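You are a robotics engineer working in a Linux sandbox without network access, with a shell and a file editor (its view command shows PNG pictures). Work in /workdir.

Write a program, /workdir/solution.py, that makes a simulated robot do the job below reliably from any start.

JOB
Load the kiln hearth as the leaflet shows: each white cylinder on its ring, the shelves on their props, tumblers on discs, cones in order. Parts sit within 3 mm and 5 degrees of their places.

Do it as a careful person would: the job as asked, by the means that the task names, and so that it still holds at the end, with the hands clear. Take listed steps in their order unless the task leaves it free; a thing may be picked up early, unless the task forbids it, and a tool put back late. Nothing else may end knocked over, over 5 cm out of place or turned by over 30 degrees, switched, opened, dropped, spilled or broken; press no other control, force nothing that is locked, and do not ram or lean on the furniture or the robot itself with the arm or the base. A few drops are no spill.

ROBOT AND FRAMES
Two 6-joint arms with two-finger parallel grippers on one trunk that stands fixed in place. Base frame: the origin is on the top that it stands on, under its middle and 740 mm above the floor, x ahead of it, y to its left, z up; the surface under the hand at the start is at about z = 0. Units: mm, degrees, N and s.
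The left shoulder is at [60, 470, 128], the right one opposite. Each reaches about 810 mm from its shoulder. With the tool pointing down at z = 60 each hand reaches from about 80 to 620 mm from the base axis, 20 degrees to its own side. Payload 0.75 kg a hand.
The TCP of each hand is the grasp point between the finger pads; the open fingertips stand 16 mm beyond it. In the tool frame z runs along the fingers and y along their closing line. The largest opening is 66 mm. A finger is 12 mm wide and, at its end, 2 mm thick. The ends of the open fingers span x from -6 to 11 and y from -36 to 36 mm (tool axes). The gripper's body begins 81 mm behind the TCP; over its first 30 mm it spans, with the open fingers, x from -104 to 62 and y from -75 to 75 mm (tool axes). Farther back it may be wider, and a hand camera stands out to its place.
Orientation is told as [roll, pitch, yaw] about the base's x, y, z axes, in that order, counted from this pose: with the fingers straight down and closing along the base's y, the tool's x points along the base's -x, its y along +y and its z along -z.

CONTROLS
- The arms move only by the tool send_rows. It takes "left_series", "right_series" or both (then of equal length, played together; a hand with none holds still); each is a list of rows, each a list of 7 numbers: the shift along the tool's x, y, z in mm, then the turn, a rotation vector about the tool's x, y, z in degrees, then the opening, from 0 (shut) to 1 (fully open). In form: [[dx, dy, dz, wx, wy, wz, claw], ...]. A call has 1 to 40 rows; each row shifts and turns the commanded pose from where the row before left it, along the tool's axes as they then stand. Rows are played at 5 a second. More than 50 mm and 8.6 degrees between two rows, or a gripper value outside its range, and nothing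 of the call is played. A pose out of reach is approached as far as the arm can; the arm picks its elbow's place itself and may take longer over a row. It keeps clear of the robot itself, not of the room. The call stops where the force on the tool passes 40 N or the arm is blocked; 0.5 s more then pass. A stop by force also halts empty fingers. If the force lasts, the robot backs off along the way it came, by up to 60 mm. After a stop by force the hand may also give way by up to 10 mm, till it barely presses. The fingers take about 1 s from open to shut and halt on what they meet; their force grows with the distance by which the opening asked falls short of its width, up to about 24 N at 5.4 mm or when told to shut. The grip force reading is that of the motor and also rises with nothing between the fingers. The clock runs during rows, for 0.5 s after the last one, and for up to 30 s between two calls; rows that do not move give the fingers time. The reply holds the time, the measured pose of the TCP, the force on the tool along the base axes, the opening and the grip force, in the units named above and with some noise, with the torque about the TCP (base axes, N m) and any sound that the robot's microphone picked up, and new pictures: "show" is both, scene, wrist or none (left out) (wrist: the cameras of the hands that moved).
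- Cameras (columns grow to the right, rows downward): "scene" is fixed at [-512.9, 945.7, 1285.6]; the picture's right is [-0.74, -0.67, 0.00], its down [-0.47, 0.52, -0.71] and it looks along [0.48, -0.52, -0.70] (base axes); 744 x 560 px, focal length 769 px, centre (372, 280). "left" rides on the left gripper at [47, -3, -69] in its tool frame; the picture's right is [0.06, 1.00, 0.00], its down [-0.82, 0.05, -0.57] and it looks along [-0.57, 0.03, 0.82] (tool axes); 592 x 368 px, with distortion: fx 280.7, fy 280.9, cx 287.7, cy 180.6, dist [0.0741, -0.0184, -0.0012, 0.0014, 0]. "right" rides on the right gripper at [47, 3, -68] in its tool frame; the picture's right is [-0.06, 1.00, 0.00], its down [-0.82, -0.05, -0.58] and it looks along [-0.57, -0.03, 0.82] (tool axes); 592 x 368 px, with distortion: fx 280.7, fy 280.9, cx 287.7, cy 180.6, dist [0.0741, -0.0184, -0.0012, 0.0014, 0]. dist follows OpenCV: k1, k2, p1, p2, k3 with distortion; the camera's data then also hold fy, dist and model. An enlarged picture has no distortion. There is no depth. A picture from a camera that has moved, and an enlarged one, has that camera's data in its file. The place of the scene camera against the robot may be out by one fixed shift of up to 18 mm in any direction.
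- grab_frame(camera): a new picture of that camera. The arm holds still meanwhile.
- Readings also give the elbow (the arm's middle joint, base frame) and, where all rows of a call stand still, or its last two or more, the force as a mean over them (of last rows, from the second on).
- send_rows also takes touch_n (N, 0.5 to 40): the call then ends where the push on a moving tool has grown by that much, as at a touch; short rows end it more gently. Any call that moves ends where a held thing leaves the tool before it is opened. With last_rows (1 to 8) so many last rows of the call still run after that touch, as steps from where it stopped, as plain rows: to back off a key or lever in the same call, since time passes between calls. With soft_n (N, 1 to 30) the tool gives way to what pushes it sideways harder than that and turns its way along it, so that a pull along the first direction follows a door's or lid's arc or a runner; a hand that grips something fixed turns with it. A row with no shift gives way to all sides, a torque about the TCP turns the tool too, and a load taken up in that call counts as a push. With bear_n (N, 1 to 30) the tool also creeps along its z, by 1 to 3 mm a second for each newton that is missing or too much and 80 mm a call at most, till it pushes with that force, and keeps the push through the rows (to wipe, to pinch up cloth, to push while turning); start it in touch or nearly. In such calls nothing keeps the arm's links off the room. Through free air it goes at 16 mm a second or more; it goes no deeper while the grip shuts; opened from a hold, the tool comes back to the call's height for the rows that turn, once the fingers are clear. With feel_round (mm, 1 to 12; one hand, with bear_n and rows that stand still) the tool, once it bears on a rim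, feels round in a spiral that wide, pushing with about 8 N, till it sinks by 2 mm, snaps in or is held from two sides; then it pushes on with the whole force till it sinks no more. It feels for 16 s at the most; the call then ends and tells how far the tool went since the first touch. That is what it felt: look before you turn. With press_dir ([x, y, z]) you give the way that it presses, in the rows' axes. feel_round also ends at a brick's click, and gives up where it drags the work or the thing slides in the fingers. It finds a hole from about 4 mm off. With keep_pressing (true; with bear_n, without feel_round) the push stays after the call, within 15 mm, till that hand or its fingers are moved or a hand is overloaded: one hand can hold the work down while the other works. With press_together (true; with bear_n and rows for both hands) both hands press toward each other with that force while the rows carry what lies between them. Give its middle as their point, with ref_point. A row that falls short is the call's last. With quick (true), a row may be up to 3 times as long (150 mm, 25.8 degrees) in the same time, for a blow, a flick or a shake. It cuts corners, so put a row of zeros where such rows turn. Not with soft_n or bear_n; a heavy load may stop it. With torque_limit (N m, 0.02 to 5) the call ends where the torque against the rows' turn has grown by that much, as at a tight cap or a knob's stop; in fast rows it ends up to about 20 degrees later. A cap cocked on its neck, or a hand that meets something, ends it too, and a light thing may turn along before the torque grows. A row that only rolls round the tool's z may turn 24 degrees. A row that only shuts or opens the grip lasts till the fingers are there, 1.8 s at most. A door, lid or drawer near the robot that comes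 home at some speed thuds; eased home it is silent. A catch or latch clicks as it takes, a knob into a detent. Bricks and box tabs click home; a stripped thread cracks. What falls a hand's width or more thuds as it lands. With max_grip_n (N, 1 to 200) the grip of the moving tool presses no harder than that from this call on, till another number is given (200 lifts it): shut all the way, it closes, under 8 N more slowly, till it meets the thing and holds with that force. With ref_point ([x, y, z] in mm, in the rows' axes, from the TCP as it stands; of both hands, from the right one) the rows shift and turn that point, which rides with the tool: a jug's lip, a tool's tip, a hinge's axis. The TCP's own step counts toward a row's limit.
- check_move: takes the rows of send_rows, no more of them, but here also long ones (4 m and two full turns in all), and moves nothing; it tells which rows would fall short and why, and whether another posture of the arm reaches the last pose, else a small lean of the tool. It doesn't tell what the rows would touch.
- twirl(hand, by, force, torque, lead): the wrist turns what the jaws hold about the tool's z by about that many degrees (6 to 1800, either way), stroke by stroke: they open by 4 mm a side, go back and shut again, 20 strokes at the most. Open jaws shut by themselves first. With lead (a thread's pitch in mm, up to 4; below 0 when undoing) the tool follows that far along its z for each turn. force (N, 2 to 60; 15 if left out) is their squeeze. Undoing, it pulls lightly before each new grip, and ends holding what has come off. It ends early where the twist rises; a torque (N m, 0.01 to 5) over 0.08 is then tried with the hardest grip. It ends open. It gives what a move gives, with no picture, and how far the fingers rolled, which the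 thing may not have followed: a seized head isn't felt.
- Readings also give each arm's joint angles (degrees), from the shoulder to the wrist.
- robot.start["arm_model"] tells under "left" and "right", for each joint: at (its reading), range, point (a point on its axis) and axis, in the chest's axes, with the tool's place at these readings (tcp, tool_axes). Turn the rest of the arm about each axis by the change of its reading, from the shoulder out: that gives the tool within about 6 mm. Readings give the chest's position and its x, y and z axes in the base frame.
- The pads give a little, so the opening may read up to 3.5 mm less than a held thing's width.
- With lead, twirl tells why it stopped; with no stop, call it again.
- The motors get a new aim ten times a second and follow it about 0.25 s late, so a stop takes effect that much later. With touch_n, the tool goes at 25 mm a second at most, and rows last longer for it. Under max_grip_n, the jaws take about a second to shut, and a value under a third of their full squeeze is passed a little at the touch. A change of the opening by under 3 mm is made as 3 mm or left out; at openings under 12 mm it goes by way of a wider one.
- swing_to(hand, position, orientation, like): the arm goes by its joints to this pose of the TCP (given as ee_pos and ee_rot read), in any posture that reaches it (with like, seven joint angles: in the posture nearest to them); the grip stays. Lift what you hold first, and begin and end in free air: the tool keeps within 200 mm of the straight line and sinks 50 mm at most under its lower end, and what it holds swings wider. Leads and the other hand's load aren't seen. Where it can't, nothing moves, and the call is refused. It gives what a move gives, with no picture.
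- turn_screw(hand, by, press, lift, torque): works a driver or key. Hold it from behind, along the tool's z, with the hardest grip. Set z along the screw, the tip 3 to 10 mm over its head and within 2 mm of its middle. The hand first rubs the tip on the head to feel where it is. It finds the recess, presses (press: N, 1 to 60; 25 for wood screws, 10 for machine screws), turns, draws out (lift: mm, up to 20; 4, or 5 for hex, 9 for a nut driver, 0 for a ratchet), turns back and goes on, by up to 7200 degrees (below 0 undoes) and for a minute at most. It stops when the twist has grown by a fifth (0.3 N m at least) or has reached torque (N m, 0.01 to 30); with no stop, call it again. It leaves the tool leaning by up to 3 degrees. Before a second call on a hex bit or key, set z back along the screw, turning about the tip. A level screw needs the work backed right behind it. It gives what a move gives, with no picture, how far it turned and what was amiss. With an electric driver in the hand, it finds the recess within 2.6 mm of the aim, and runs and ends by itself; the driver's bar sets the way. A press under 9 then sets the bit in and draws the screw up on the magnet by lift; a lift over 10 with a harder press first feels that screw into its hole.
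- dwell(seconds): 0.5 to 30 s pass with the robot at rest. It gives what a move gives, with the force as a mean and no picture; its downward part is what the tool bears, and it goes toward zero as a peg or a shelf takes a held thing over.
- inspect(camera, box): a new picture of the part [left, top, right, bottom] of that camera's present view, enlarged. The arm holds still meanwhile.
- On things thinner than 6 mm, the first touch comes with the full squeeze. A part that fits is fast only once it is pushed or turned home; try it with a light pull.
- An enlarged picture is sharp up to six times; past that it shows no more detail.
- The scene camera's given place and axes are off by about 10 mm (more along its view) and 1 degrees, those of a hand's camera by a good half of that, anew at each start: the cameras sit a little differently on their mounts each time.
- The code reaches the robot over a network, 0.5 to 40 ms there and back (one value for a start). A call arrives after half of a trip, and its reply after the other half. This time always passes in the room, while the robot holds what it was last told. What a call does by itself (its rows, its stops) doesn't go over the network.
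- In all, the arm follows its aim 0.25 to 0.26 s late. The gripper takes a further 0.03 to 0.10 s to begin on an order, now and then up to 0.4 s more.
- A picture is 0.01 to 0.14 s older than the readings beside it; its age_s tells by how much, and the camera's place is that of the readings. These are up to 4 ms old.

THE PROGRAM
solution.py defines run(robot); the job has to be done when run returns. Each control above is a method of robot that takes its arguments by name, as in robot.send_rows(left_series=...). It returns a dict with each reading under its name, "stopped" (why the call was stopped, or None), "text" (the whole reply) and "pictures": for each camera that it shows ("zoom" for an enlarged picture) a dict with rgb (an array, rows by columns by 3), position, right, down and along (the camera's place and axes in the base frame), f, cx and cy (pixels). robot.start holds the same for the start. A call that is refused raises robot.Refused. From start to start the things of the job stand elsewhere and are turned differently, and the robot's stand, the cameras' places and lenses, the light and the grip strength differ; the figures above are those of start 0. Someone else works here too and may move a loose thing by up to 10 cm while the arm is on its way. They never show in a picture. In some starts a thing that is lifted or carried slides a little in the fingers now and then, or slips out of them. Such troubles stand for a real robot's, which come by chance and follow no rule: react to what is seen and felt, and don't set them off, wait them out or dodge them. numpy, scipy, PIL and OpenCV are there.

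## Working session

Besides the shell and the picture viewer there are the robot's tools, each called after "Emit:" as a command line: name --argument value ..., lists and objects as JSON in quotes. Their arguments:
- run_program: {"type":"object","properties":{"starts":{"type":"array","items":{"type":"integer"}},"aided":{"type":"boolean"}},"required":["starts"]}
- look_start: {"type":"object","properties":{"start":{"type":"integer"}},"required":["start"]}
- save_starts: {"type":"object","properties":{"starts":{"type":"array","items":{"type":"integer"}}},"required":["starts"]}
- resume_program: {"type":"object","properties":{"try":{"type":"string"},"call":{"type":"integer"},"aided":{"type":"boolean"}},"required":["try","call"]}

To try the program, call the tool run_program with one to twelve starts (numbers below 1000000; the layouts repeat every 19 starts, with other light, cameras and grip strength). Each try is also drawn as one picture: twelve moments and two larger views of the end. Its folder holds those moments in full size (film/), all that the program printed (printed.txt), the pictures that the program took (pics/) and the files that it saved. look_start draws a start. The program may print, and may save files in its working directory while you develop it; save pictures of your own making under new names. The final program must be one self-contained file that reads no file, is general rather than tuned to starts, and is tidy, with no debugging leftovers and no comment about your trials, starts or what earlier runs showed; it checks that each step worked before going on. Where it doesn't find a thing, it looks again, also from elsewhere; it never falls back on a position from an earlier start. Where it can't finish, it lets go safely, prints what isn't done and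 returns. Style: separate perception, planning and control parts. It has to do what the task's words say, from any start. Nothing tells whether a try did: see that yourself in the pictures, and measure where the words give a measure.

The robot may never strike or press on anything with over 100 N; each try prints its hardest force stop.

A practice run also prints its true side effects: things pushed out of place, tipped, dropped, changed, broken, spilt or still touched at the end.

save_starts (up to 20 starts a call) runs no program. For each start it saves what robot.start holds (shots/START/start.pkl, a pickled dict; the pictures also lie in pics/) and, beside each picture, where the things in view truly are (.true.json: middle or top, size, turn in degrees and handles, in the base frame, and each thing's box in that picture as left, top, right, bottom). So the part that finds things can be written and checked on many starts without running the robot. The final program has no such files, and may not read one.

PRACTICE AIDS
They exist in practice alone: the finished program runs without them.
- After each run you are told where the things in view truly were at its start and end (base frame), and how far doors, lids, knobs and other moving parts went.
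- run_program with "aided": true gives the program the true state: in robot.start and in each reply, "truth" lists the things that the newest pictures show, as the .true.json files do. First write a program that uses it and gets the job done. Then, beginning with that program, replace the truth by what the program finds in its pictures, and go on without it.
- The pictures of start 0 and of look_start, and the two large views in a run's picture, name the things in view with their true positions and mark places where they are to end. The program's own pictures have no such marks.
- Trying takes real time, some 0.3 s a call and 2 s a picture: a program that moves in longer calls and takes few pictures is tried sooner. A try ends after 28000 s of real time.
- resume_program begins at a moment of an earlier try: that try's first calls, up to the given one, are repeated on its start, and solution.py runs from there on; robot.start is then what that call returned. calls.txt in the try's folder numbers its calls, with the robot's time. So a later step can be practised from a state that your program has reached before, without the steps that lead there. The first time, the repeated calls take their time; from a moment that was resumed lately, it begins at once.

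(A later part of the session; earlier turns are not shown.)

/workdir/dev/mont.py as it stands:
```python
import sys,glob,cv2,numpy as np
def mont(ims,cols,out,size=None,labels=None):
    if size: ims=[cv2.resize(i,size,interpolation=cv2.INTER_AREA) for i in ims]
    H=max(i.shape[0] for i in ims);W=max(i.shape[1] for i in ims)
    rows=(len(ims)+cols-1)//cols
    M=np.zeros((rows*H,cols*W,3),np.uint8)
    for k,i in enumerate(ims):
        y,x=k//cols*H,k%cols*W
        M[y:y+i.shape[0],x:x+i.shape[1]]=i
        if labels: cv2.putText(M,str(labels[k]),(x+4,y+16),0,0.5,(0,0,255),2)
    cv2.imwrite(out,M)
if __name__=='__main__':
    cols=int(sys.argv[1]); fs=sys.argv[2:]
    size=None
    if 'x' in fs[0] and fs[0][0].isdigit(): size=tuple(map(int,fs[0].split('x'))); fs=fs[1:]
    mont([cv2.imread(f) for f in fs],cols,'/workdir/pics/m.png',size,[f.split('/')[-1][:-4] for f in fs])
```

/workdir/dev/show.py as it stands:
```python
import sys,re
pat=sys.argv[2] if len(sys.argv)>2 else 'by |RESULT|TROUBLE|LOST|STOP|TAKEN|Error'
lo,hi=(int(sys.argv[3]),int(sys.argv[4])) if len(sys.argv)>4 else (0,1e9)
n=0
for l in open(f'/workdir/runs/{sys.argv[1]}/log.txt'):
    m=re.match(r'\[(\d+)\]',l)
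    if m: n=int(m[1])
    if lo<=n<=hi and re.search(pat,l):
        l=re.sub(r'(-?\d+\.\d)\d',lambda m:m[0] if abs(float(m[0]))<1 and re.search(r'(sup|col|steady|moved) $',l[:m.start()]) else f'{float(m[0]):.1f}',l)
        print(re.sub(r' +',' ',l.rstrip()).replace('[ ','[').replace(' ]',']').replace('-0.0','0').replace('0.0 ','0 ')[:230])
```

Emit:
run_program --starts '[35,21,24,31]'

```text
start 35: the program ran to its end; ended at 6254 s after 5723 calls; force stops 5, the hardest at 43 N; side effects: none; picture: runs/023_start35/film.png
truly, at the start (base frame, mm): kiln hearth middle [356.0, 36.0, 23.0], turned -87.0 degrees; shelf prop middle [293.0, 250.0, 47.0], turned -142.0 degrees; shelf prop middle [160.0, 336.0, 38.0], turned 56.0 degrees; shelf prop middle [205.0, 129.0, 38.0], turned 17.0 degrees; shelf prop middle [251.0, 340.0, 47.0], turned 52.0 degrees; narrow porcelain cylinder middle [503.0, -350.0, 39.0], turned -57.0 degrees; medium porcelain cylinder middle [434.0, -411.0, 32.0], turned -85.0 degrees; wide porcelain cylinder middle [490.0, -256.0, 33.0], turned 48.0 degrees; kiln shelf middle [462.0, 325.0, 22.0], turned -90.0 degrees; firing disc middle [94.0, -190.0, 4.0], turned 135.0 degrees; dipped tumbler middle [337.0, -194.0, 35.0], turned -7.0 degrees; kiln shelf middle [372.0, 325.0, 22.0], turned -90.0 degrees; firing disc middle [309.0, -464.0, 4.0], turned 116.0 degrees; dipped tumbler middle [382.0, -262.0, 35.0], turned -90.0 degrees; cone plaque middle [254.0, -215.0, 16.0], turned 86.0 degrees; witness cone middle [192.0, -466.0, 30.0], turned -169.0 degrees
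truly, at the end (base frame, mm): kiln hearth middle [356.0, 36.0, 23.0], turned -87.0 degrees; shelf prop middle [410.0, 132.0, 79.0], turned 93.0 degrees; shelf prop middle [325.0, 129.0, 79.0], turned 93.0 degrees; shelf prop middle [419.0, -55.0, 79.0], turned -87.0 degrees; shelf prop middle [334.0, -58.0, 79.0], turned 93.0 degrees; narrow porcelain cylinder middle [327.0, 75.0, 76.0], turned -32.0 degrees; medium porcelain cylinder middle [331.0, 1.0, 73.0], turned 66.0 degrees; wide porcelain cylinder middle [415.0, 40.0, 70.0], turned 57.0 degrees; kiln shelf middle [338.0, 42.0, 121.0], turned -86.0 degrees; firing disc middle [419.0, -16.0, 130.0], turned 54.0 degrees; dipped tumbler middle [412.0, 94.0, 160.0], turned 60.0 degrees; kiln shelf middle [414.0, 37.0, 121.0], turned -87.0 degrees; firing disc middle [410.0, 93.0, 130.0], turned -66.0 degrees; dipped tumbler middle [418.0, -18.0, 160.0], turned -137.0 degrees; cone plaque middle [323.0, 95.0, 133.0], turned -89.0 degrees; witness cone middle [322.0, 128.0, 142.0], turned 177.0 degrees
^^^^^^^^^^^^
  File "/workdir/src/h_job.py", line 52, in advance
    raise Trouble(f"the {slot.name} could not be brought to its place")
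lib.Trouble: the yellow cone could not be brought to its place

loaded 15

start 21: the program ran to its end; ended at 1317 s after 1197 calls; force stops 0; side effects: none; picture: runs/023_start21/film.png
truly, at the start (base frame, mm): kiln hearth middle [357.0, 36.0, 23.0], turned -92.0 degrees; shelf prop middle [168.0, 314.0, 38.0], turned -113.0 degrees; shelf prop middle [199.0, 129.0, 38.0], turned -17.0 degrees; shelf prop middle [200.0, 349.0, 38.0], turned -180.0 degrees; shelf prop middle [272.0, 274.0, 47.0], turned 83.0 degrees; narrow porcelain cylinder middle [583.0, -307.0, 30.0], turned -55.0 degrees; medium porcelain cylinder middle [425.0, -347.0, 36.0], turned -169.0 degrees; wide porcelain cylinder middle [312.0, -257.0, 33.0], turned -157.0 degrees; kiln shelf middle [462.0, 325.0, 22.0], turned -90.0 degrees; firing disc middle [305.0, -177.0, 13.0], turned -90.0 degrees; dipped tumbler middle [392.0, -182.0, 35.0], turned -49.0 degrees; kiln shelf middle [372.0, 325.0, 22.0], turned -90.0 degrees; firing disc middle [260.0, -435.0, 4.0], turned -120.0 degrees; dipped tumbler middle [382.0, -262.0, 35.0], turned -90.0 degrees; cone plaque middle [147.0, -184.0, 7.0], turned -130.0 degrees; witness cone middle [150.0, -314.0, 30.0], turned 62.0 degrees
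truly, at the end (base frame, mm): kiln hearth middle [357.0, 36.0, 23.0], turned -92.0 degrees; shelf prop middle [333.0, 131.0, 79.0], turned -93.0 degrees; shelf prop middle [326.0, -57.0, 79.0], turned 87.0 degrees; shelf prop middle [420.0, 127.0, 79.0], turned -92.0 degrees; shelf prop middle [413.0, -60.0, 79.0], turned 87.0 degrees; narrow porcelain cylinder middle [331.0, 77.0, 76.0], turned -8.0 degrees; medium porcelain cylinder middle [328.0, 2.0, 73.0], turned -129.0 degrees; wide porcelain cylinder middle [415.0, 33.0, 70.0], turned 111.0 degrees; kiln shelf middle [330.0, 37.0, 121.0], turned 88.0 degrees; firing disc middle [417.0, 89.0, 130.0], turned -97.0 degrees; dipped tumbler middle [392.0, -182.0, 35.0], turned -49.0 degrees; kiln shelf middle [417.0, 33.0, 121.0], turned 88.0 degrees; firing disc middle [260.0, -435.0, 4.0], turned -120.0 degrees; dipped tumbler middle [382.0, -262.0, 35.0], turned -90.0 degrees; cone plaque middle [147.0, -184.0, 7.0], turned -130.0 degrees; witness cone middle [150.0, -314.0, 30.0], turned 62.0 degrees
self.choose(slot)
  File "/workdir/src/h_job.py", line 37, in choose
    raise Trouble(f"no {slot.kind.name} was found that the hands can take")
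lib.Trouble: no disc was found that the hands can take

loaded 10

start 24: the program ran to its end; ended at 1565 s after 1379 calls; force stops 0; side effects: none; picture: runs/023_start24/film.png
truly, at the start (base frame, mm): kiln hearth middle [340.0, 27.0, 23.0], turned -92.0 degrees; shelf prop middle [168.0, 243.0, 13.0], turned -117.0 degrees; shelf prop middle [272.0, 420.0, 47.0], turned 76.0 degrees; shelf prop middle [198.0, 537.0, 38.0], turned 162.0 degrees; shelf prop middle [298.0, 225.0, 47.0], turned 4.0 degrees; narrow porcelain cylinder middle [163.0, -167.0, 18.0], turned 88.0 degrees; medium porcelain cylinder middle [638.0, -259.0, 27.0], turned -88.0 degrees; wide porcelain cylinder middle [390.0, -154.0, 33.0], turned 0.0 degrees; kiln shelf middle [462.0, 325.0, 22.0], turned -90.0 degrees; firing disc middle [288.0, -216.0, 13.0], turned 31.0 degrees; dipped tumbler middle [567.0, -250.0, 26.0], turned -62.0 degrees; kiln shelf middle [372.0, 325.0, 22.0], turned -90.0 degrees; firing disc middle [442.0, -352.0, 13.0], turned 57.0 degrees; dipped tumbler middle [382.0, -262.0, 35.0], turned -90.0 degrees; cone plaque middle [96.0, -194.0, 7.0], turned -119.0 degrees; witness cone middle [411.0, -207.0, 39.0], turned 145.0 degrees
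truly, at the end (base frame, mm): kiln hearth middle [340.0, 27.0, 23.0], turned -92.0 degrees; shelf prop middle [315.0, 122.0, 79.0], turned 88.0 degrees; shelf prop middle [396.0, -69.0, 79.0], turned 88.0 degrees; shelf prop middle [402.0, 118.0, 79.0], turned -92.0 degrees; shelf prop middle [309.0, -65.0, 79.0], turned 88.0 degrees; narrow porcelain cylinder middle [313.0, 68.0, 76.0], turned -61.0 degrees; medium porcelain cylinder middle [310.0, -6.0, 73.0], turned -31.0 degrees; wide porcelain cylinder middle [398.0, 25.0, 70.0], turned -17.0 degrees; kiln shelf middle [313.0, 28.0, 121.0], turned -92.0 degrees; firing disc middle [397.0, -29.0, 130.0], turned -46.0 degrees; dipped tumbler middle [400.0, 79.0, 160.0], turned -82.0 degrees; kiln shelf middle [398.0, 25.0, 121.0], turned -92.0 degrees; firing disc middle [400.0, 80.0, 130.0], turned 59.0 degrees; dipped tumbler middle [397.0, -29.0, 160.0], turned 0.0 degrees; cone plaque middle [311.0, 69.0, 133.0], turned -90.0 degrees; witness cone middle [310.0, 102.0, 161.0], turned 148.0 degrees
^^^^^^^^^^^^
  File "/workdir/src/h_job.py", line 52, in advance
    raise Trouble(f"the {slot.name} could not be brought to its place")
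lib.Trouble: the purple cone could not be brought to its place

loaded 17

start 31: the program ran to its end; ended at 4411 s after 4114 calls; force stops 29, the hardest at 49 N; side effects: none; picture: runs/023_start31/film.png
truly, at the start (base frame, mm): kiln hearth middle [341.0, 12.0, 23.0], turned -91.0 degrees; shelf prop middle [263.0, 452.0, 47.0], turned -45.0 degrees; shelf prop middle [281.0, 296.0, 47.0], turned 73.0 degrees; shelf prop middle [165.0, 154.0, 38.0], turned 52.0 degrees; shelf prop middle [161.0, 369.0, 38.0], turned -140.0 degrees; narrow porcelain cylinder middle [405.0, -358.0, 39.0], turned -171.0 degrees; medium porcelain cylinder middle [443.0, -238.0, 36.0], turned 168.0 degrees; wide porcelain cylinder middle [562.0, -410.0, 24.0], turned 110.0 degrees; kiln shelf middle [462.0, 325.0, 22.0], turned -90.0 degrees; firing disc middle [524.0, -260.0, 9.0], turned -96.0 degrees; dipped tumbler middle [196.0, -249.0, 30.0], turned 104.0 degrees; kiln shelf middle [372.0, 325.0, 22.0], turned -90.0 degrees; firing disc middle [283.0, -189.0, 13.0], turned -9.0 degrees; dipped tumbler middle [382.0, -262.0, 35.0], turned -90.0 degrees; cone plaque middle [92.0, -244.0, 7.0], turned -83.0 degrees; witness cone middle [170.0, -175.0, 2.0], turned 103.0 degrees
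truly, at the end (base frame, mm): kiln hearth middle [341.0, 12.0, 23.0], turned -91.0 degrees; shelf prop middle [402.0, 105.0, 79.0], turned 88.0 degrees; shelf prop middle [396.0, -83.0, 79.0], turned 89.0 degrees; shelf prop middle [312.0, -81.0, 79.0], turned 89.0 degrees; shelf prop middle [316.0, 107.0, 79.0], turned -91.0 degrees; narrow porcelain cylinder middle [314.0, 52.0, 76.0], turned 158.0 degrees; medium porcelain cylinder middle [313.0, -21.0, 73.0], turned 117.0 degrees; wide porcelain cylinder middle [399.0, 10.0, 70.0], turned 161.0 degrees; kiln shelf middle [318.0, 23.0, 121.0], turned -91.0 degrees; firing disc middle [398.0, -44.0, 130.0], turned -175.0 degrees; dipped tumbler middle [399.0, 66.0, 160.0], turned 4.0 degrees; kiln shelf middle [400.0, 10.0, 121.0], turned 89.0 degrees; firing disc middle [401.0, 67.0, 130.0], turned -46.0 degrees; dipped tumbler middle [399.0, -43.0, 160.0], turned -121.0 degrees; cone plaque middle [317.0, 65.0, 133.0], turned -91.0 degrees; witness cone middle [170.0, -175.0, 2.0], turned 103.0 degrees
^^^^^^^^^^^^^^^^^^^
  File "/workdir/src/h_job.py", line 52, in advance
    raise Trouble(f"the {slot.name} could not be brought to its place")
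lib.Trouble: the tile could not be brought to its place

loaded 14
```

```bash
cd /workdir; python dev/show.py 023_start35 'by |RESULT|TROUBLE|LOST|STOP|FAULT|Error|END' | cut -c1-170 | head -90
```

```text
[107] narrow cylinder: narrow cylinder at [510.4 -346.8 39.] by right tilt 30 skew 0 cost 2.8 final True to [331.2 76.2 76.]
[140] RESULT narrow cylinder 0.8 mm 0 deg
[140] wide cylinder: wide cylinder at [497.5 -252.0 33.] by right tilt 30 skew 0 cost 2.8 final True to [419.3 41.0 70.]
[155] STOP time_s: 207.2
[155] TROUBLE the right arm stopped: stopped in row 8 (right hand): the held thing left the tool; the commanded pose is now the measured one
[156] LOST the wide cylinder slipped out
[171] wide cylinder: wide cylinder at [499.6 -256.5 33.] by right tilt 30 skew 0 cost 2.9 final True to [419.3 41.0 70.]
[208] RESULT wide cylinder 1.3 mm 0 deg
[208] medium cylinder: medium cylinder at [441.8 -407.9 32.7] by right tilt 8 skew 0 cost 1.6 final True to [335.3 2.3 73.]
[244] RESULT medium cylinder 0.3 mm 0 deg
[244] rear right prop: prop at [208.7 129.6 37.5] by right tilt 30 skew 0 cost 3.7 final True to [424.5 -52.8 78.5]
[287] RESULT rear right prop 0.5 mm 0.1 deg
[287] front right prop: prop at [253.9 341.2 46.5] by left tilt 20 skew 0 cost 2.6 final True to [338.7 -57.6 78.5]
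[332] RESULT front right prop 0.6 mm 0.2 deg
[332] rear left prop: prop at [296.7 251.9 46.5] by left tilt 10 skew 0 cost 1.2 final True to [414.1 134.9 78.5]
[370] RESULT rear left prop 0.5 mm 0.4 deg
[370] front left prop: prop at [164.2 336.5 37.5] by left tilt 10 skew 0 cost 1.4 final True to [328.2 130.1 78.5]
[406] RESULT front left prop 0.8 mm 0.1 deg
[418] rear shelf: shelf at [374.1 326.8 22.] by left tilt 20 skew 0 cost 1.9 final True to [419.3 41.0 121.]
[458] RESULT rear shelf 1.1 mm 0.4 deg
[458] front shelf: shelf at [464.4 327.4 22.] by left tilt 10 skew 0 cost 1.2 final True to [333.4 36.2 121.]
[471] STOP time_s: 540.1
[471] TROUBLE the left arm stopped: stopped in row 11 (left hand): the held thing left the tool; the commanded pose is now the measured one
[473] LOST the shelf slipped out
[488] front shelf: shelf at [466.7 328.7 22.] by left tilt 10 skew 0 cost 1.3 final True to [333.4 36.2 121.]
[529] RESULT front shelf 0.2 mm 0.2 deg
[529] left disc: disc at [317.0 -462.5 4.] by right tilt 40 skew 0 cost 8.4 final True to [416.2 95.9 130.]
[566] RESULT left disc 1.6 mm 0 deg
[566] right disc: disc at [100.9 -190.4 4.] by right tilt 20 skew 0 cost 6.2 final True to [422.4 -13.9 130.]
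[610] RESULT right disc 1.0 mm 0 deg
[610] green tumbler: green tumbler at [343.4 -192. 35.] by right tilt 50 skew 0 cost 6.5 final True to [416.2 95.9 160.]
[653] RESULT green tumbler 0.2 mm 0 deg
[653] blue tumbler: blue tumbler at [389.1 -258.9 35.] by right tilt 30 skew 0 cost 2.9 final True to [422.4 -13.9 160.]
[707] RESULT blue tumbler 0.5 mm 0 deg
[707] plaque: plaque at [260.8 -214.1 16.] by right tilt 30 skew 0 cost 4.3 final True to [331.2 76.2 133.]
[747] RESULT plaque 0.6 mm 0.1 deg
[747] tile: tile at [402.9 -155.8 44.] by right tilt 10 skew 0 cost 1.5 final True to [337.1 -28.7 161.]
[861] TROUBLE the tile does not go into its place
[1053] LOST the tile had to be let go
[1068] tile: tile at [406.4 -159.7 44.] by right tilt 10 skew 0 cost 1.7 final True to [337.1 -28.7 161.]
[1202] TROUBLE the tile does not go into its place
[1363] STOP time_s: 1506.7
[1366] LOST the tile had to be let go
[1381] tile: tile at [407.0 -158.5 44.] by right tilt 10 skew 0 cost 1.7 final True to [337.1 -28.7 161.]
[1525] TROUBLE the tile does not go into its place
[1546] STOP time_s: 1709.0
[1614] STOP time_s: 1790.5
[1615] STOP time_s: 1791.6
[1617] LOST the tile had to be let go
[1632] tile: tile at [409.6 -158.0 52.] by right tilt 10 skew 0 cost 1.7 final True to [337.1 -28.7 161.]
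[1742] TROUBLE the tile does not go into its place
[1888] LOST the tile had to be let go
[1903] tile: tile at [412.5 -156.2 52.] by right tilt 10 skew 0 cost 1.7 final True to [337.1 -28.7 161.]
[2017] TROUBLE the tile does not go into its place
[2105] LOST the tile had to be let go
[2120] tile: tile at [412.5 -154.2 44.] by right tilt 10 skew 0 cost 1.7 final True to [337.1 -28.7 161.]
[2248] TROUBLE the tile does not go into its place
[2433] LOST the tile had to be let go
[2448] tile: tile at [415.0 -152.7 52.] by right tilt 10 skew 0 cost 1.7 final True to [337.1 -28.7 161.]
[2580] TROUBLE the tile does not go into its place
[2600] STOP time_s: 2851.8
[2617] tile: tile at [415.6 -154.1 52.] by right tilt 10 skew 0 cost 2.4 final True to [337.1 -28.7 161.]
[2675] RESULT tile 0.7 mm 0.6 deg
[2675] yellow cone: yellow cone at [199.3 -463.5 30.] by right tilt 40 skew 0 cost 6.3 final True to [328.9 110 162.]
[2682] STOP time_s: 2940.0
right hand out of reach, approached as far as the arm can: row 4 (row 4: the arm would meet the robot's body; short by 8.0 mm and 0 degrees)
[2682] TROUBLE the right arm stopped: a row fell short
[2683] yellow cone: yellow cone at [200.3 -462.2 30.] by right tilt 40 skew 0 cost 6.1 final True to [328.9 110 162.]
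[2690] STOP time_s: 2951.1
right hand out of reach, approached as far as the arm can: row 7 (row 7: the arm would meet the robot's body; short by 6.0 mm and 0 degrees)
[2690] TROUBLE the right arm stopped: a row fell short
[2691] yellow cone: yellow cone at [200.2 -462.4 30.] by right tilt 40 skew 0 cost 8.2 final True to [328.9 110 162.]
[2801] TROUBLE the yellow cone does not go into its place
[2818] yellow cone: yellow cone at [172.4 -28.4 30.] by left tilt 30 skew 0 cost 4.2 final True to [328.9 110 162.]
[2930] TROUBLE the yellow cone does not go into its place
[2963] yellow cone: yellow cone at [290.4 247.0 39.] by left tilt 0 skew 0 cost 1.1 final True to [328.9 110 162.]
[3075] TROUBLE the yellow cone does not go into its place
[3091] yellow cone: yellow cone at [410.5 269.9 39.] by left tilt 0 skew 0 cost 2.0 final True to [328.9 110 162.]
[3200] TROUBLE the yellow cone does not go into its place
[3218] yellow cone: yellow cone at [412.7 269.3 39.] by left tilt 20 skew 0 cost 2.2 final True to [328.9 110 162.]
[3328] TROUBLE the yellow cone does not go into its place
[3344] yellow cone: yellow cone at [472.5 299.2 39.] by left tilt 20 skew 0 cost 3.2 final True to [328.9 110 162.]
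[3380] RESULT yellow cone 6.2 mm 0.7 deg
[3380] yellow cone: yellow cone at [329.4 111.6 156.] by left tilt 20 skew 0 cost 3.2 final True to [328.9 110 162.]
[3416] RESULT yellow cone 6.0 mm 1.3 deg
[3416] yellow cone: yellow cone at [329.5 109.9 156.] by left tilt 20 skew 0 cost 3.1 final True to [328.9 110 162.]
[3468] RESULT yellow cone 0.5 mm 1.6 deg
[3468] pink cone: pink cone at [440.2 -306.1 39.] by right tilt 40 skew 0 cost 4.3 final True to [330.7 76.1 162.]
[3579] TROUBLE the pink cone does not go into its place
[3596] pink cone: pink cone at [340.8 -178.8 39.] by right tilt 30 skew 0 cost 4.6 final True to [330.7 76.1 162.]
```

View /workdir/runs/023_start35/film.png

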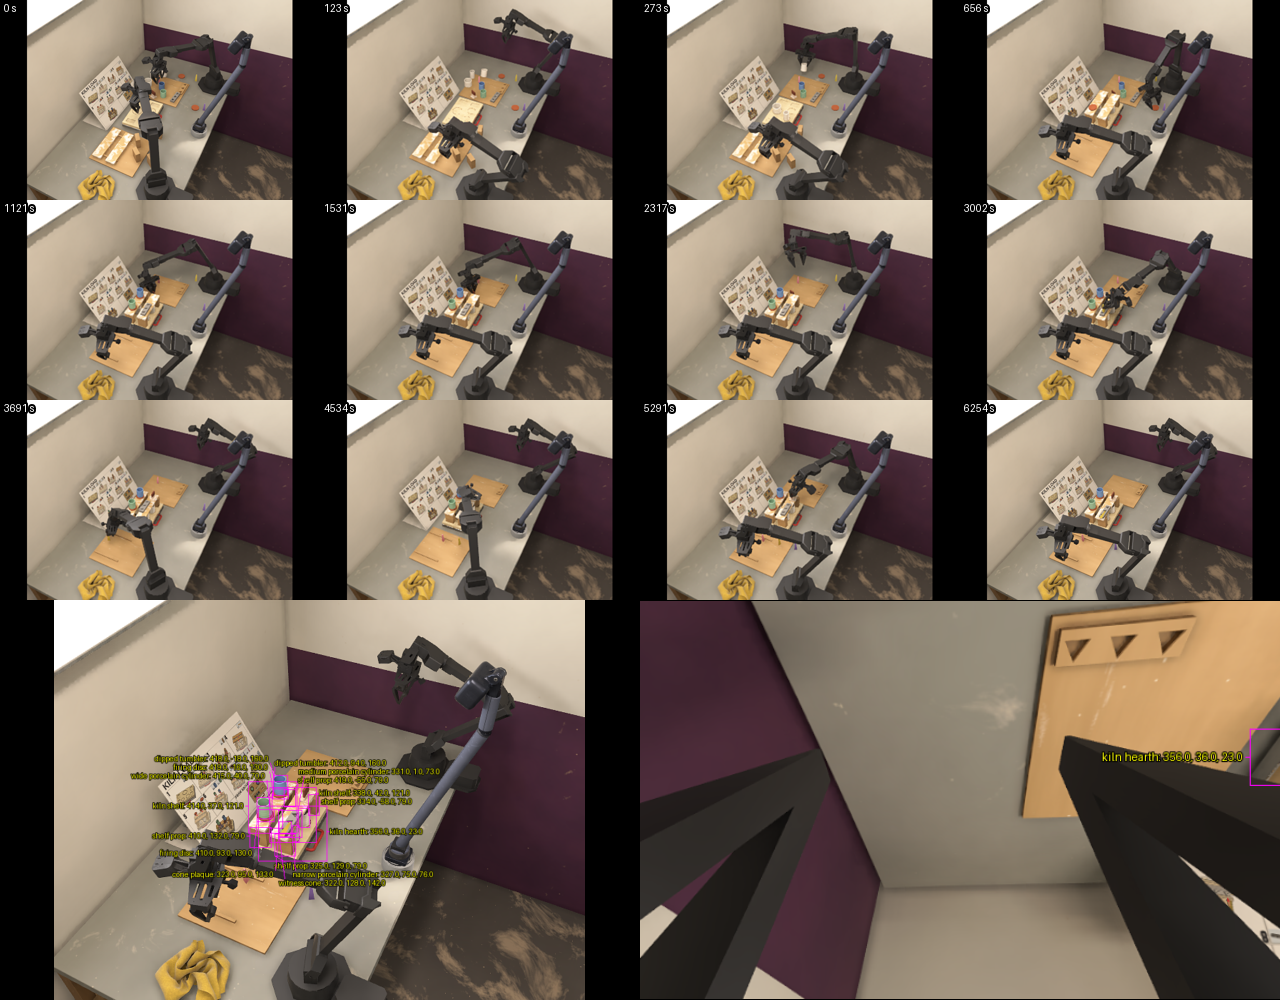

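```bash
cd /workdir && python dev/show.py 023_start35 'sight|gap|closed|held|goal|lowered|drift' 747 815 | cut -c1-170; cd runs/023_start35/snap; ls | awk -F_ '$1>=747 && $1<=790' | grep jpg | tr '\n' ' '
```

```text
[747] sight [-0.6 -0.1 -1.0 -0.2 0.1 -0.1] sup 0.74 ev 346
[749] sight [-0.2 -0.5 1.2 -0.2 0 -0.4] sup 0.76 ev 113
[753] sight [0.3 0 0.4 -0.1 0 0.1] sup 0.62 ev 90
[757] sight [-0.5 0.3 0.9 0 -0. -0.1] sup 0.56 ev 70
[759] gap 6.5 of 7.0 [-0.1 1.2 0.8 0.1 -0.1 -0.1]
[760] closed [-0.1 -0.3 0.1 -0.3 0 0.7] sup 0.54 ev 49
[762] held steady 0.57/46 moved 0.65/57 [0.3 0 -1.5 -0.7 0.3 -0.1]
[764] held steady 0.53/42 moved 0.66/62 [-0.2 -0.2 -1.1 -0.4 0.5 -0.1] TAKEN
[766] drift [0.3 -0.8 0.2 0.4 0.1 0.2] sup 0.71 ev 235
[767] held steady 0.51/106 moved 0.63/134 [0.4 0.2 -0.6 0.2 -0.5 0.1]
[770] drift [0.2 0.1 0.1 -0.2 -0. 0] sup 0.74 ev 129
[771] held steady 0.49/100 moved 0.56/118 [0.3 0.5 -0.3 0.7 -0.4 -0.7]
[773] above goal [0.2 0.2 2.9 -0.1 0.2 0.2] 0.0
[774] lowered [0.5 0.5 2.5 0.3 -0.3 0.3] [8.5 12.1 15.7]
[775] lowered [0.4 0.6 2.7 0.6 -0.5 0.2] [1.8 2.9 9.3]
[776] lowered [0.7 1.0 2.6 1.0 -0.7 0.2] [4.2 4. 16.4]
[778] drift [0.2 0 -0.3 0 0 0.1] sup 0.72 ev 112
[779] held steady 0.43/89 moved 0.55/116 [0.4 0.2 -0.5 0.2 -1.0 0.3]
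[779] at goal [0.6 1.4 2.8 1.1 -0.7 0.0]
[782] drift [0.1 -0.5 0.3 0.3 0.1 0] sup 0.66 ev 186
[783] held steady 0.41/85 moved 0.62/129 [0.8 0.5 -1.5 1.7 -1.2 -0.1] TAKEN
[786] drift [-0.2 0.4 -0.4 -0.2 -0.1 0.1] sup 0.74 ev 123
[787] held steady 0.52/106 moved 0.60/123 [-0.5 0 1.1 -0.6 0.2 -0.4]
[795] above goal [0.8 1.0 4.5 0.1 -0.1 -0.1] 0.0
[796] lowered [0.7 0.8 4.6 0.6 -0.4 -0.1] [-6.2 -7.6 1.]
[797] lowered [0.9 1.3 4.4 1.1 -0.5 -0.1] [-8.5 -10.2 0.6]
[798] lowered [1.1 1.7 4.3 1.1 -0.5 -0.2] [0.5 -0.6 10.6]
[800] drift [0.1 0 -0.1 0 0 0.0] sup 0.71 ev 118
[801] held steady 0.46/93 moved 0.60/132 [-0.2 -0.3 0.8 -0.1 -1.1 0.7] TAKEN
[801] at goal [0.7 1.5 3.6 0 -0.6 -1.0]
[804] drift [0 -0.5 0.1 0.2 0.1 -0.2] sup 0.69 ev 191
[805] held steady 0.55/120 moved 0.61/128 [0 0.1 -0.2 -0.6 -0.3 -0.4]
[808] drift [0 0.6 -0.1 -0.2 0 0.1] sup 0.74 ev 118
[809] held steady 0.54/119 moved 0.58/120 [0.1 0.3 -0.1 -0.3 -0.2 -0.6]
[815] above goal [0.2 0.3 3.9 0.2 0 0.0] 0.0
0747_sight0.jpg 0747_sight1.jpg 0749_sight0.jpg 0753_sight0.jpg 0757_sight0.jpg 0760_closed0.jpg 0762_held0.jpg 0764_held0.jpg 0766_drift0.jpg 0767_held0.jpg 0767_held1.jpg 0770_drift0.jpg 0771_held0.jpg 0771_held1.jpg 0778_drift0.jpg 0779_held0.jpg 0779_held1.jpg 0782_drift0.jpg 0783_held0.jpg 0783_held1.jpg 0786_drift0.jpg 0787_held0.jpg 0787_held1.jpg 
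```

```bash
cd /workdir && S=runs/023_start35/snap; python dev/mont.py 3 $S/0747_sight0.jpg $S/0749_sight0.jpg $S/0757_sight0.jpg $S/0762_held0.jpg $S/0767_held0.jpg $S/0767_held1.jpg $S/0779_held0.jpg $S/0779_held1.jpg $S/0778_drift0.jpg
```

```text
(no output)
```

View /workdir/pics/m.png

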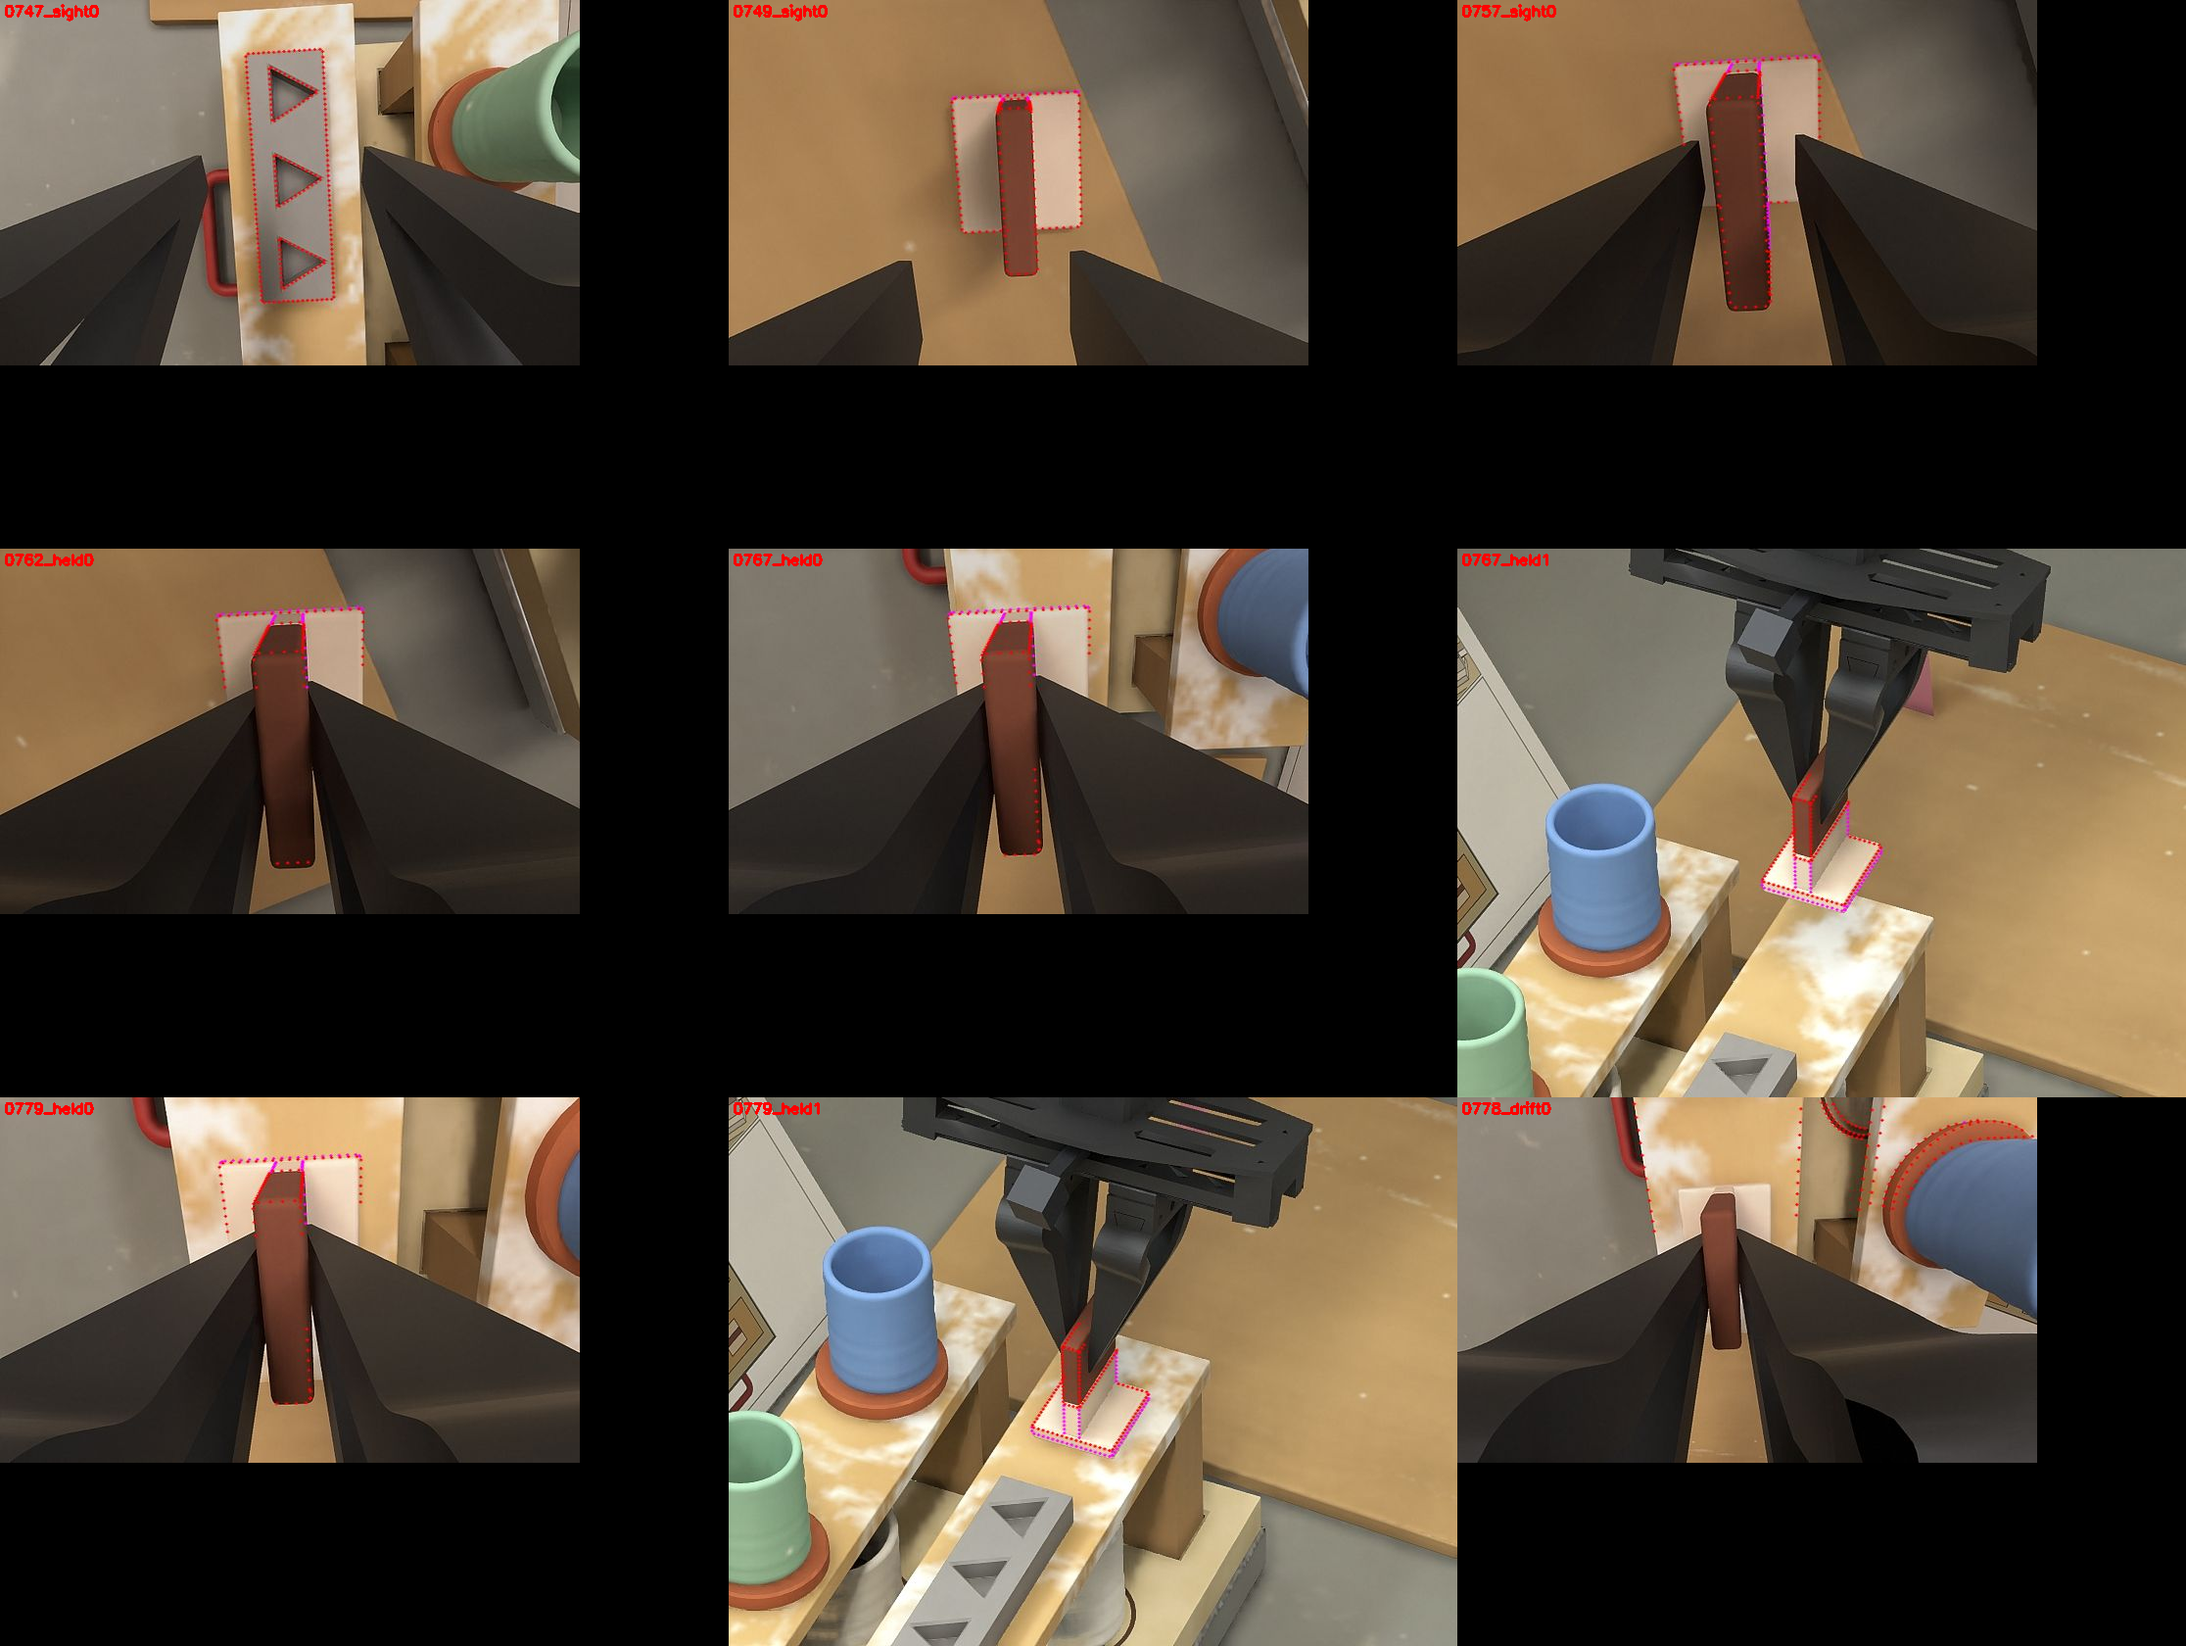

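```bash
cd /workdir && python dev/show.py 023_start35 'sight|gap|closed|held|goal|lowered|drift' 2691 2745 | cut -c1-150; echo; python dev/show.py 023_start35 'sight|gap|closed|held|goal|lowered|drift|RES' 3344 3380 | cut -c1-150; cd runs/023_start35/snap; ls | awk -F_ '($1>=2691 && $1<=2735) || ($1>3370 && $1<3382)' | grep jpg | tr '\n' ' '
```

```text
[2693] sight [-0.3 -0.1 0.5 0 0. 0.3] sup 0.94 ev 95
[2695] sight [0 0.1 0.7 0 0 -0.1] sup 0.94 ev 101
[2698] sight [0.1 -0.3 0.1 -0.1 0.1 0.1] sup 0.90 ev 84
[2701] gap 9.1 of 9.8 [0.7 -1.1 0.5 -0.1 -0.1 0.0]
[2702] closed [0.2 0 0.2 -0.6 0.8 -0.4] sup 0.82 ev 32
[2704] held steady 0.85/34 moved 0.90/34 [0.1 0.5 -0.8 -0.7 -0.4 -0.9]
[2707] held steady 0.23/9 moved 0.93/34 [-0.1 0.6 -0.4 1.1 -0.5 -0.9] TAKEN
[2709] held steady 0.93/34 moved 0.93/34 [0.1 0 -0.2 0.1 0. -0.2]
[2711] drift [-0.6 -0.3 0.6 -0.1 -0.2 0.1] sup 0.64 ev 250
[2712] held steady 0.83/76 moved 0.86/79 [-0.4 0.1 0.5 0 -0.3 -0.5]
[2715] drift [-0.3 -0. -0.3 0.1 0 0.0] sup 0.56 ev 171
[2716] held steady 0.77/72 moved 0.82/75 [-0.4 0.1 0.4 -0.1 -0.3 -0.6]
[2720] above goal [-0.4 -0.5 10.5 -0.2 0.1 0] 0.0
[2721] lowered [0.3 0.2 9.3 0.8 -0.6 0.3] [-4. -13.5 -3.]
[2722] lowered [0.6 -0.2 9.4 1.1 -0.8 0.1] [-4.2 -14.9 -0.2]
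[2723] lowered [1.1 0.8 9.3 1.3 -0.9 0.3] [-3.6 -8. 3.8]
[2725] drift [0.2 -0.2 0.1 0 -0.1 0.1] sup 0.60 ev 185
[2726] held steady 0.30/27 moved 0.85/77 [-0.6 0.2 0.8 -0.3 -2.5 -1.6] TAKEN
[2726] at goal [1.0 0.6 8.2 -1.1 0.6 1.3]
[2729] drift [-0.1 -0.1 0.3 0 0.1 0.1] sup 0.73 ev 276
[2730] held steady 0.83/75 moved 0.85/78 [0.1 0.1 -0.2 0.3 0 -0.5]
[2733] drift [-0.1 0 -0.5 0.1 -0.1 0] sup 0.60 ev 191
[2734] held steady 0.83/76 moved 0.83/76 [-0.1 0.1 0.1 0.2 0.1 -0.1]
[2742] above goal [-0.4 -0.5 8.9 0 0.2 -0.3] 0.0
[2743] lowered [0.8 0.7 8.6 0.9 -0.5 0] [0.5 0.6 -0.6]
[2744] lowered [1.3 0.9 8.5 1.1 -0.8 0.1] [-2.2 -7. -1.7]
[2745] lowered [1.6 0.9 8.3 1.3 -0.8 -0.1] [-4.2 -14.2 -2.6]

[3344] sight [2.5 -0.8 0.7 0 -0.1 0.2] sup 0.85 ev 95
[3346] sight [-0.5 0. 0.3 0 0 -0.1] sup 0.77 ev 74
[3348] sight [0.1 0.1 0.6 0 0 -0.1] sup 0.79 ev 77
[3352] sight [0.3 0.1 0.6 0 0 0.1] sup 0.80 ev 77
[3355] gap 7.6 of 8.2 [-0.2 0 0.2 -0.1 0.1 0.0]
[3356] closed [0 -0.3 0 0.1 -0.1 -0.1] sup 0.73 ev 25
[3358] held steady 0.78/28 moved 0.78/28 [0.6 0 -1.0 0 -0.2 0.1]
[3360] held steady 0.78/28 moved 0.83/31 [0.7 0 -1.2 0.1 -0.2 0.1]
[3362] drift [-0.5 -0.5 0.7 0 0.1 0.5] sup 0.30 ev 193
[3363] held steady 0.72/62 moved 0.85/72 [-0.1 0 0.3 0.3 0.2 0.6]
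[3366] drift [-0.8 -0.6 0.3 -0.1 -0.7 0.5] sup 0.26 ev 114
[3367] held steady 0.80/60 moved 0.85/64 [-0.1 0 0.1 0.2 0.1 0.3]
[3371] above goal [-0.1 0.2 10.9 0.2 -0.2 0.0] 0.0
[3372] lowered [0.3 1.0 -1.5 0.4 0.3 0] [2.1 -5.3 0.4]
[3374] drift [-1.6 0.2 0.7 -0.1 -0.7 -0.3] sup 0.31 ev 127
[3375] held steady 0.29/11 moved 0.88/37 [0.3 0.1 0.9 1.0 0.2 0.5] TAKEN
[3375] at goal [0.5 0.8 -2.7 1.2 -0.4 -0.1]
[3379] drift [-0.5 0.1 -0.5 0.1 -0.3 0.2] sup 0.31 ev 216
[3380] sight [0.6 1.5 -3.2 0 0 0.7] sup 0.74 ev 91
[3380] RESULT yellow cone 6.2 mm 0.7 deg
2693_sight0.jpg 2695_sight0.jpg 2698_sight0.jpg 2702_closed0.jpg 2704_held0.jpg 2707_held0.jpg 2709_held0.jpg 2711_drift0.jpg 2712_held0.jpg 2712_held1.jpg 2715_drift0.jpg 2716_held0.jpg 2716_held1.jpg 2725_drift0.jpg 2726_held0.jpg 2726_held1.jpg 2729_drift0.jpg 2730_held0.jpg 2730_held1.jpg 2733_drift0.jpg 2734_held0.jpg 2734_held1.jpg 3374_drift0.jpg 3375_held0.jpg 3375_held1.jpg 3379_drift0.jpg 3380_sight0.jpg 3380_sight1.jpg 
```

```bash
cd /workdir && S=runs/023_start35/snap; python dev/mont.py 3 592x440 $S/2698_sight0.jpg $S/2712_held0.jpg $S/2716_held0.jpg $S/2716_held1.jpg $S/2726_held0.jpg $S/2726_held1.jpg $S/2725_drift0.jpg $S/3380_sight0.jpg $S/3380_sight1.jpg
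```

```text
(no output)
```

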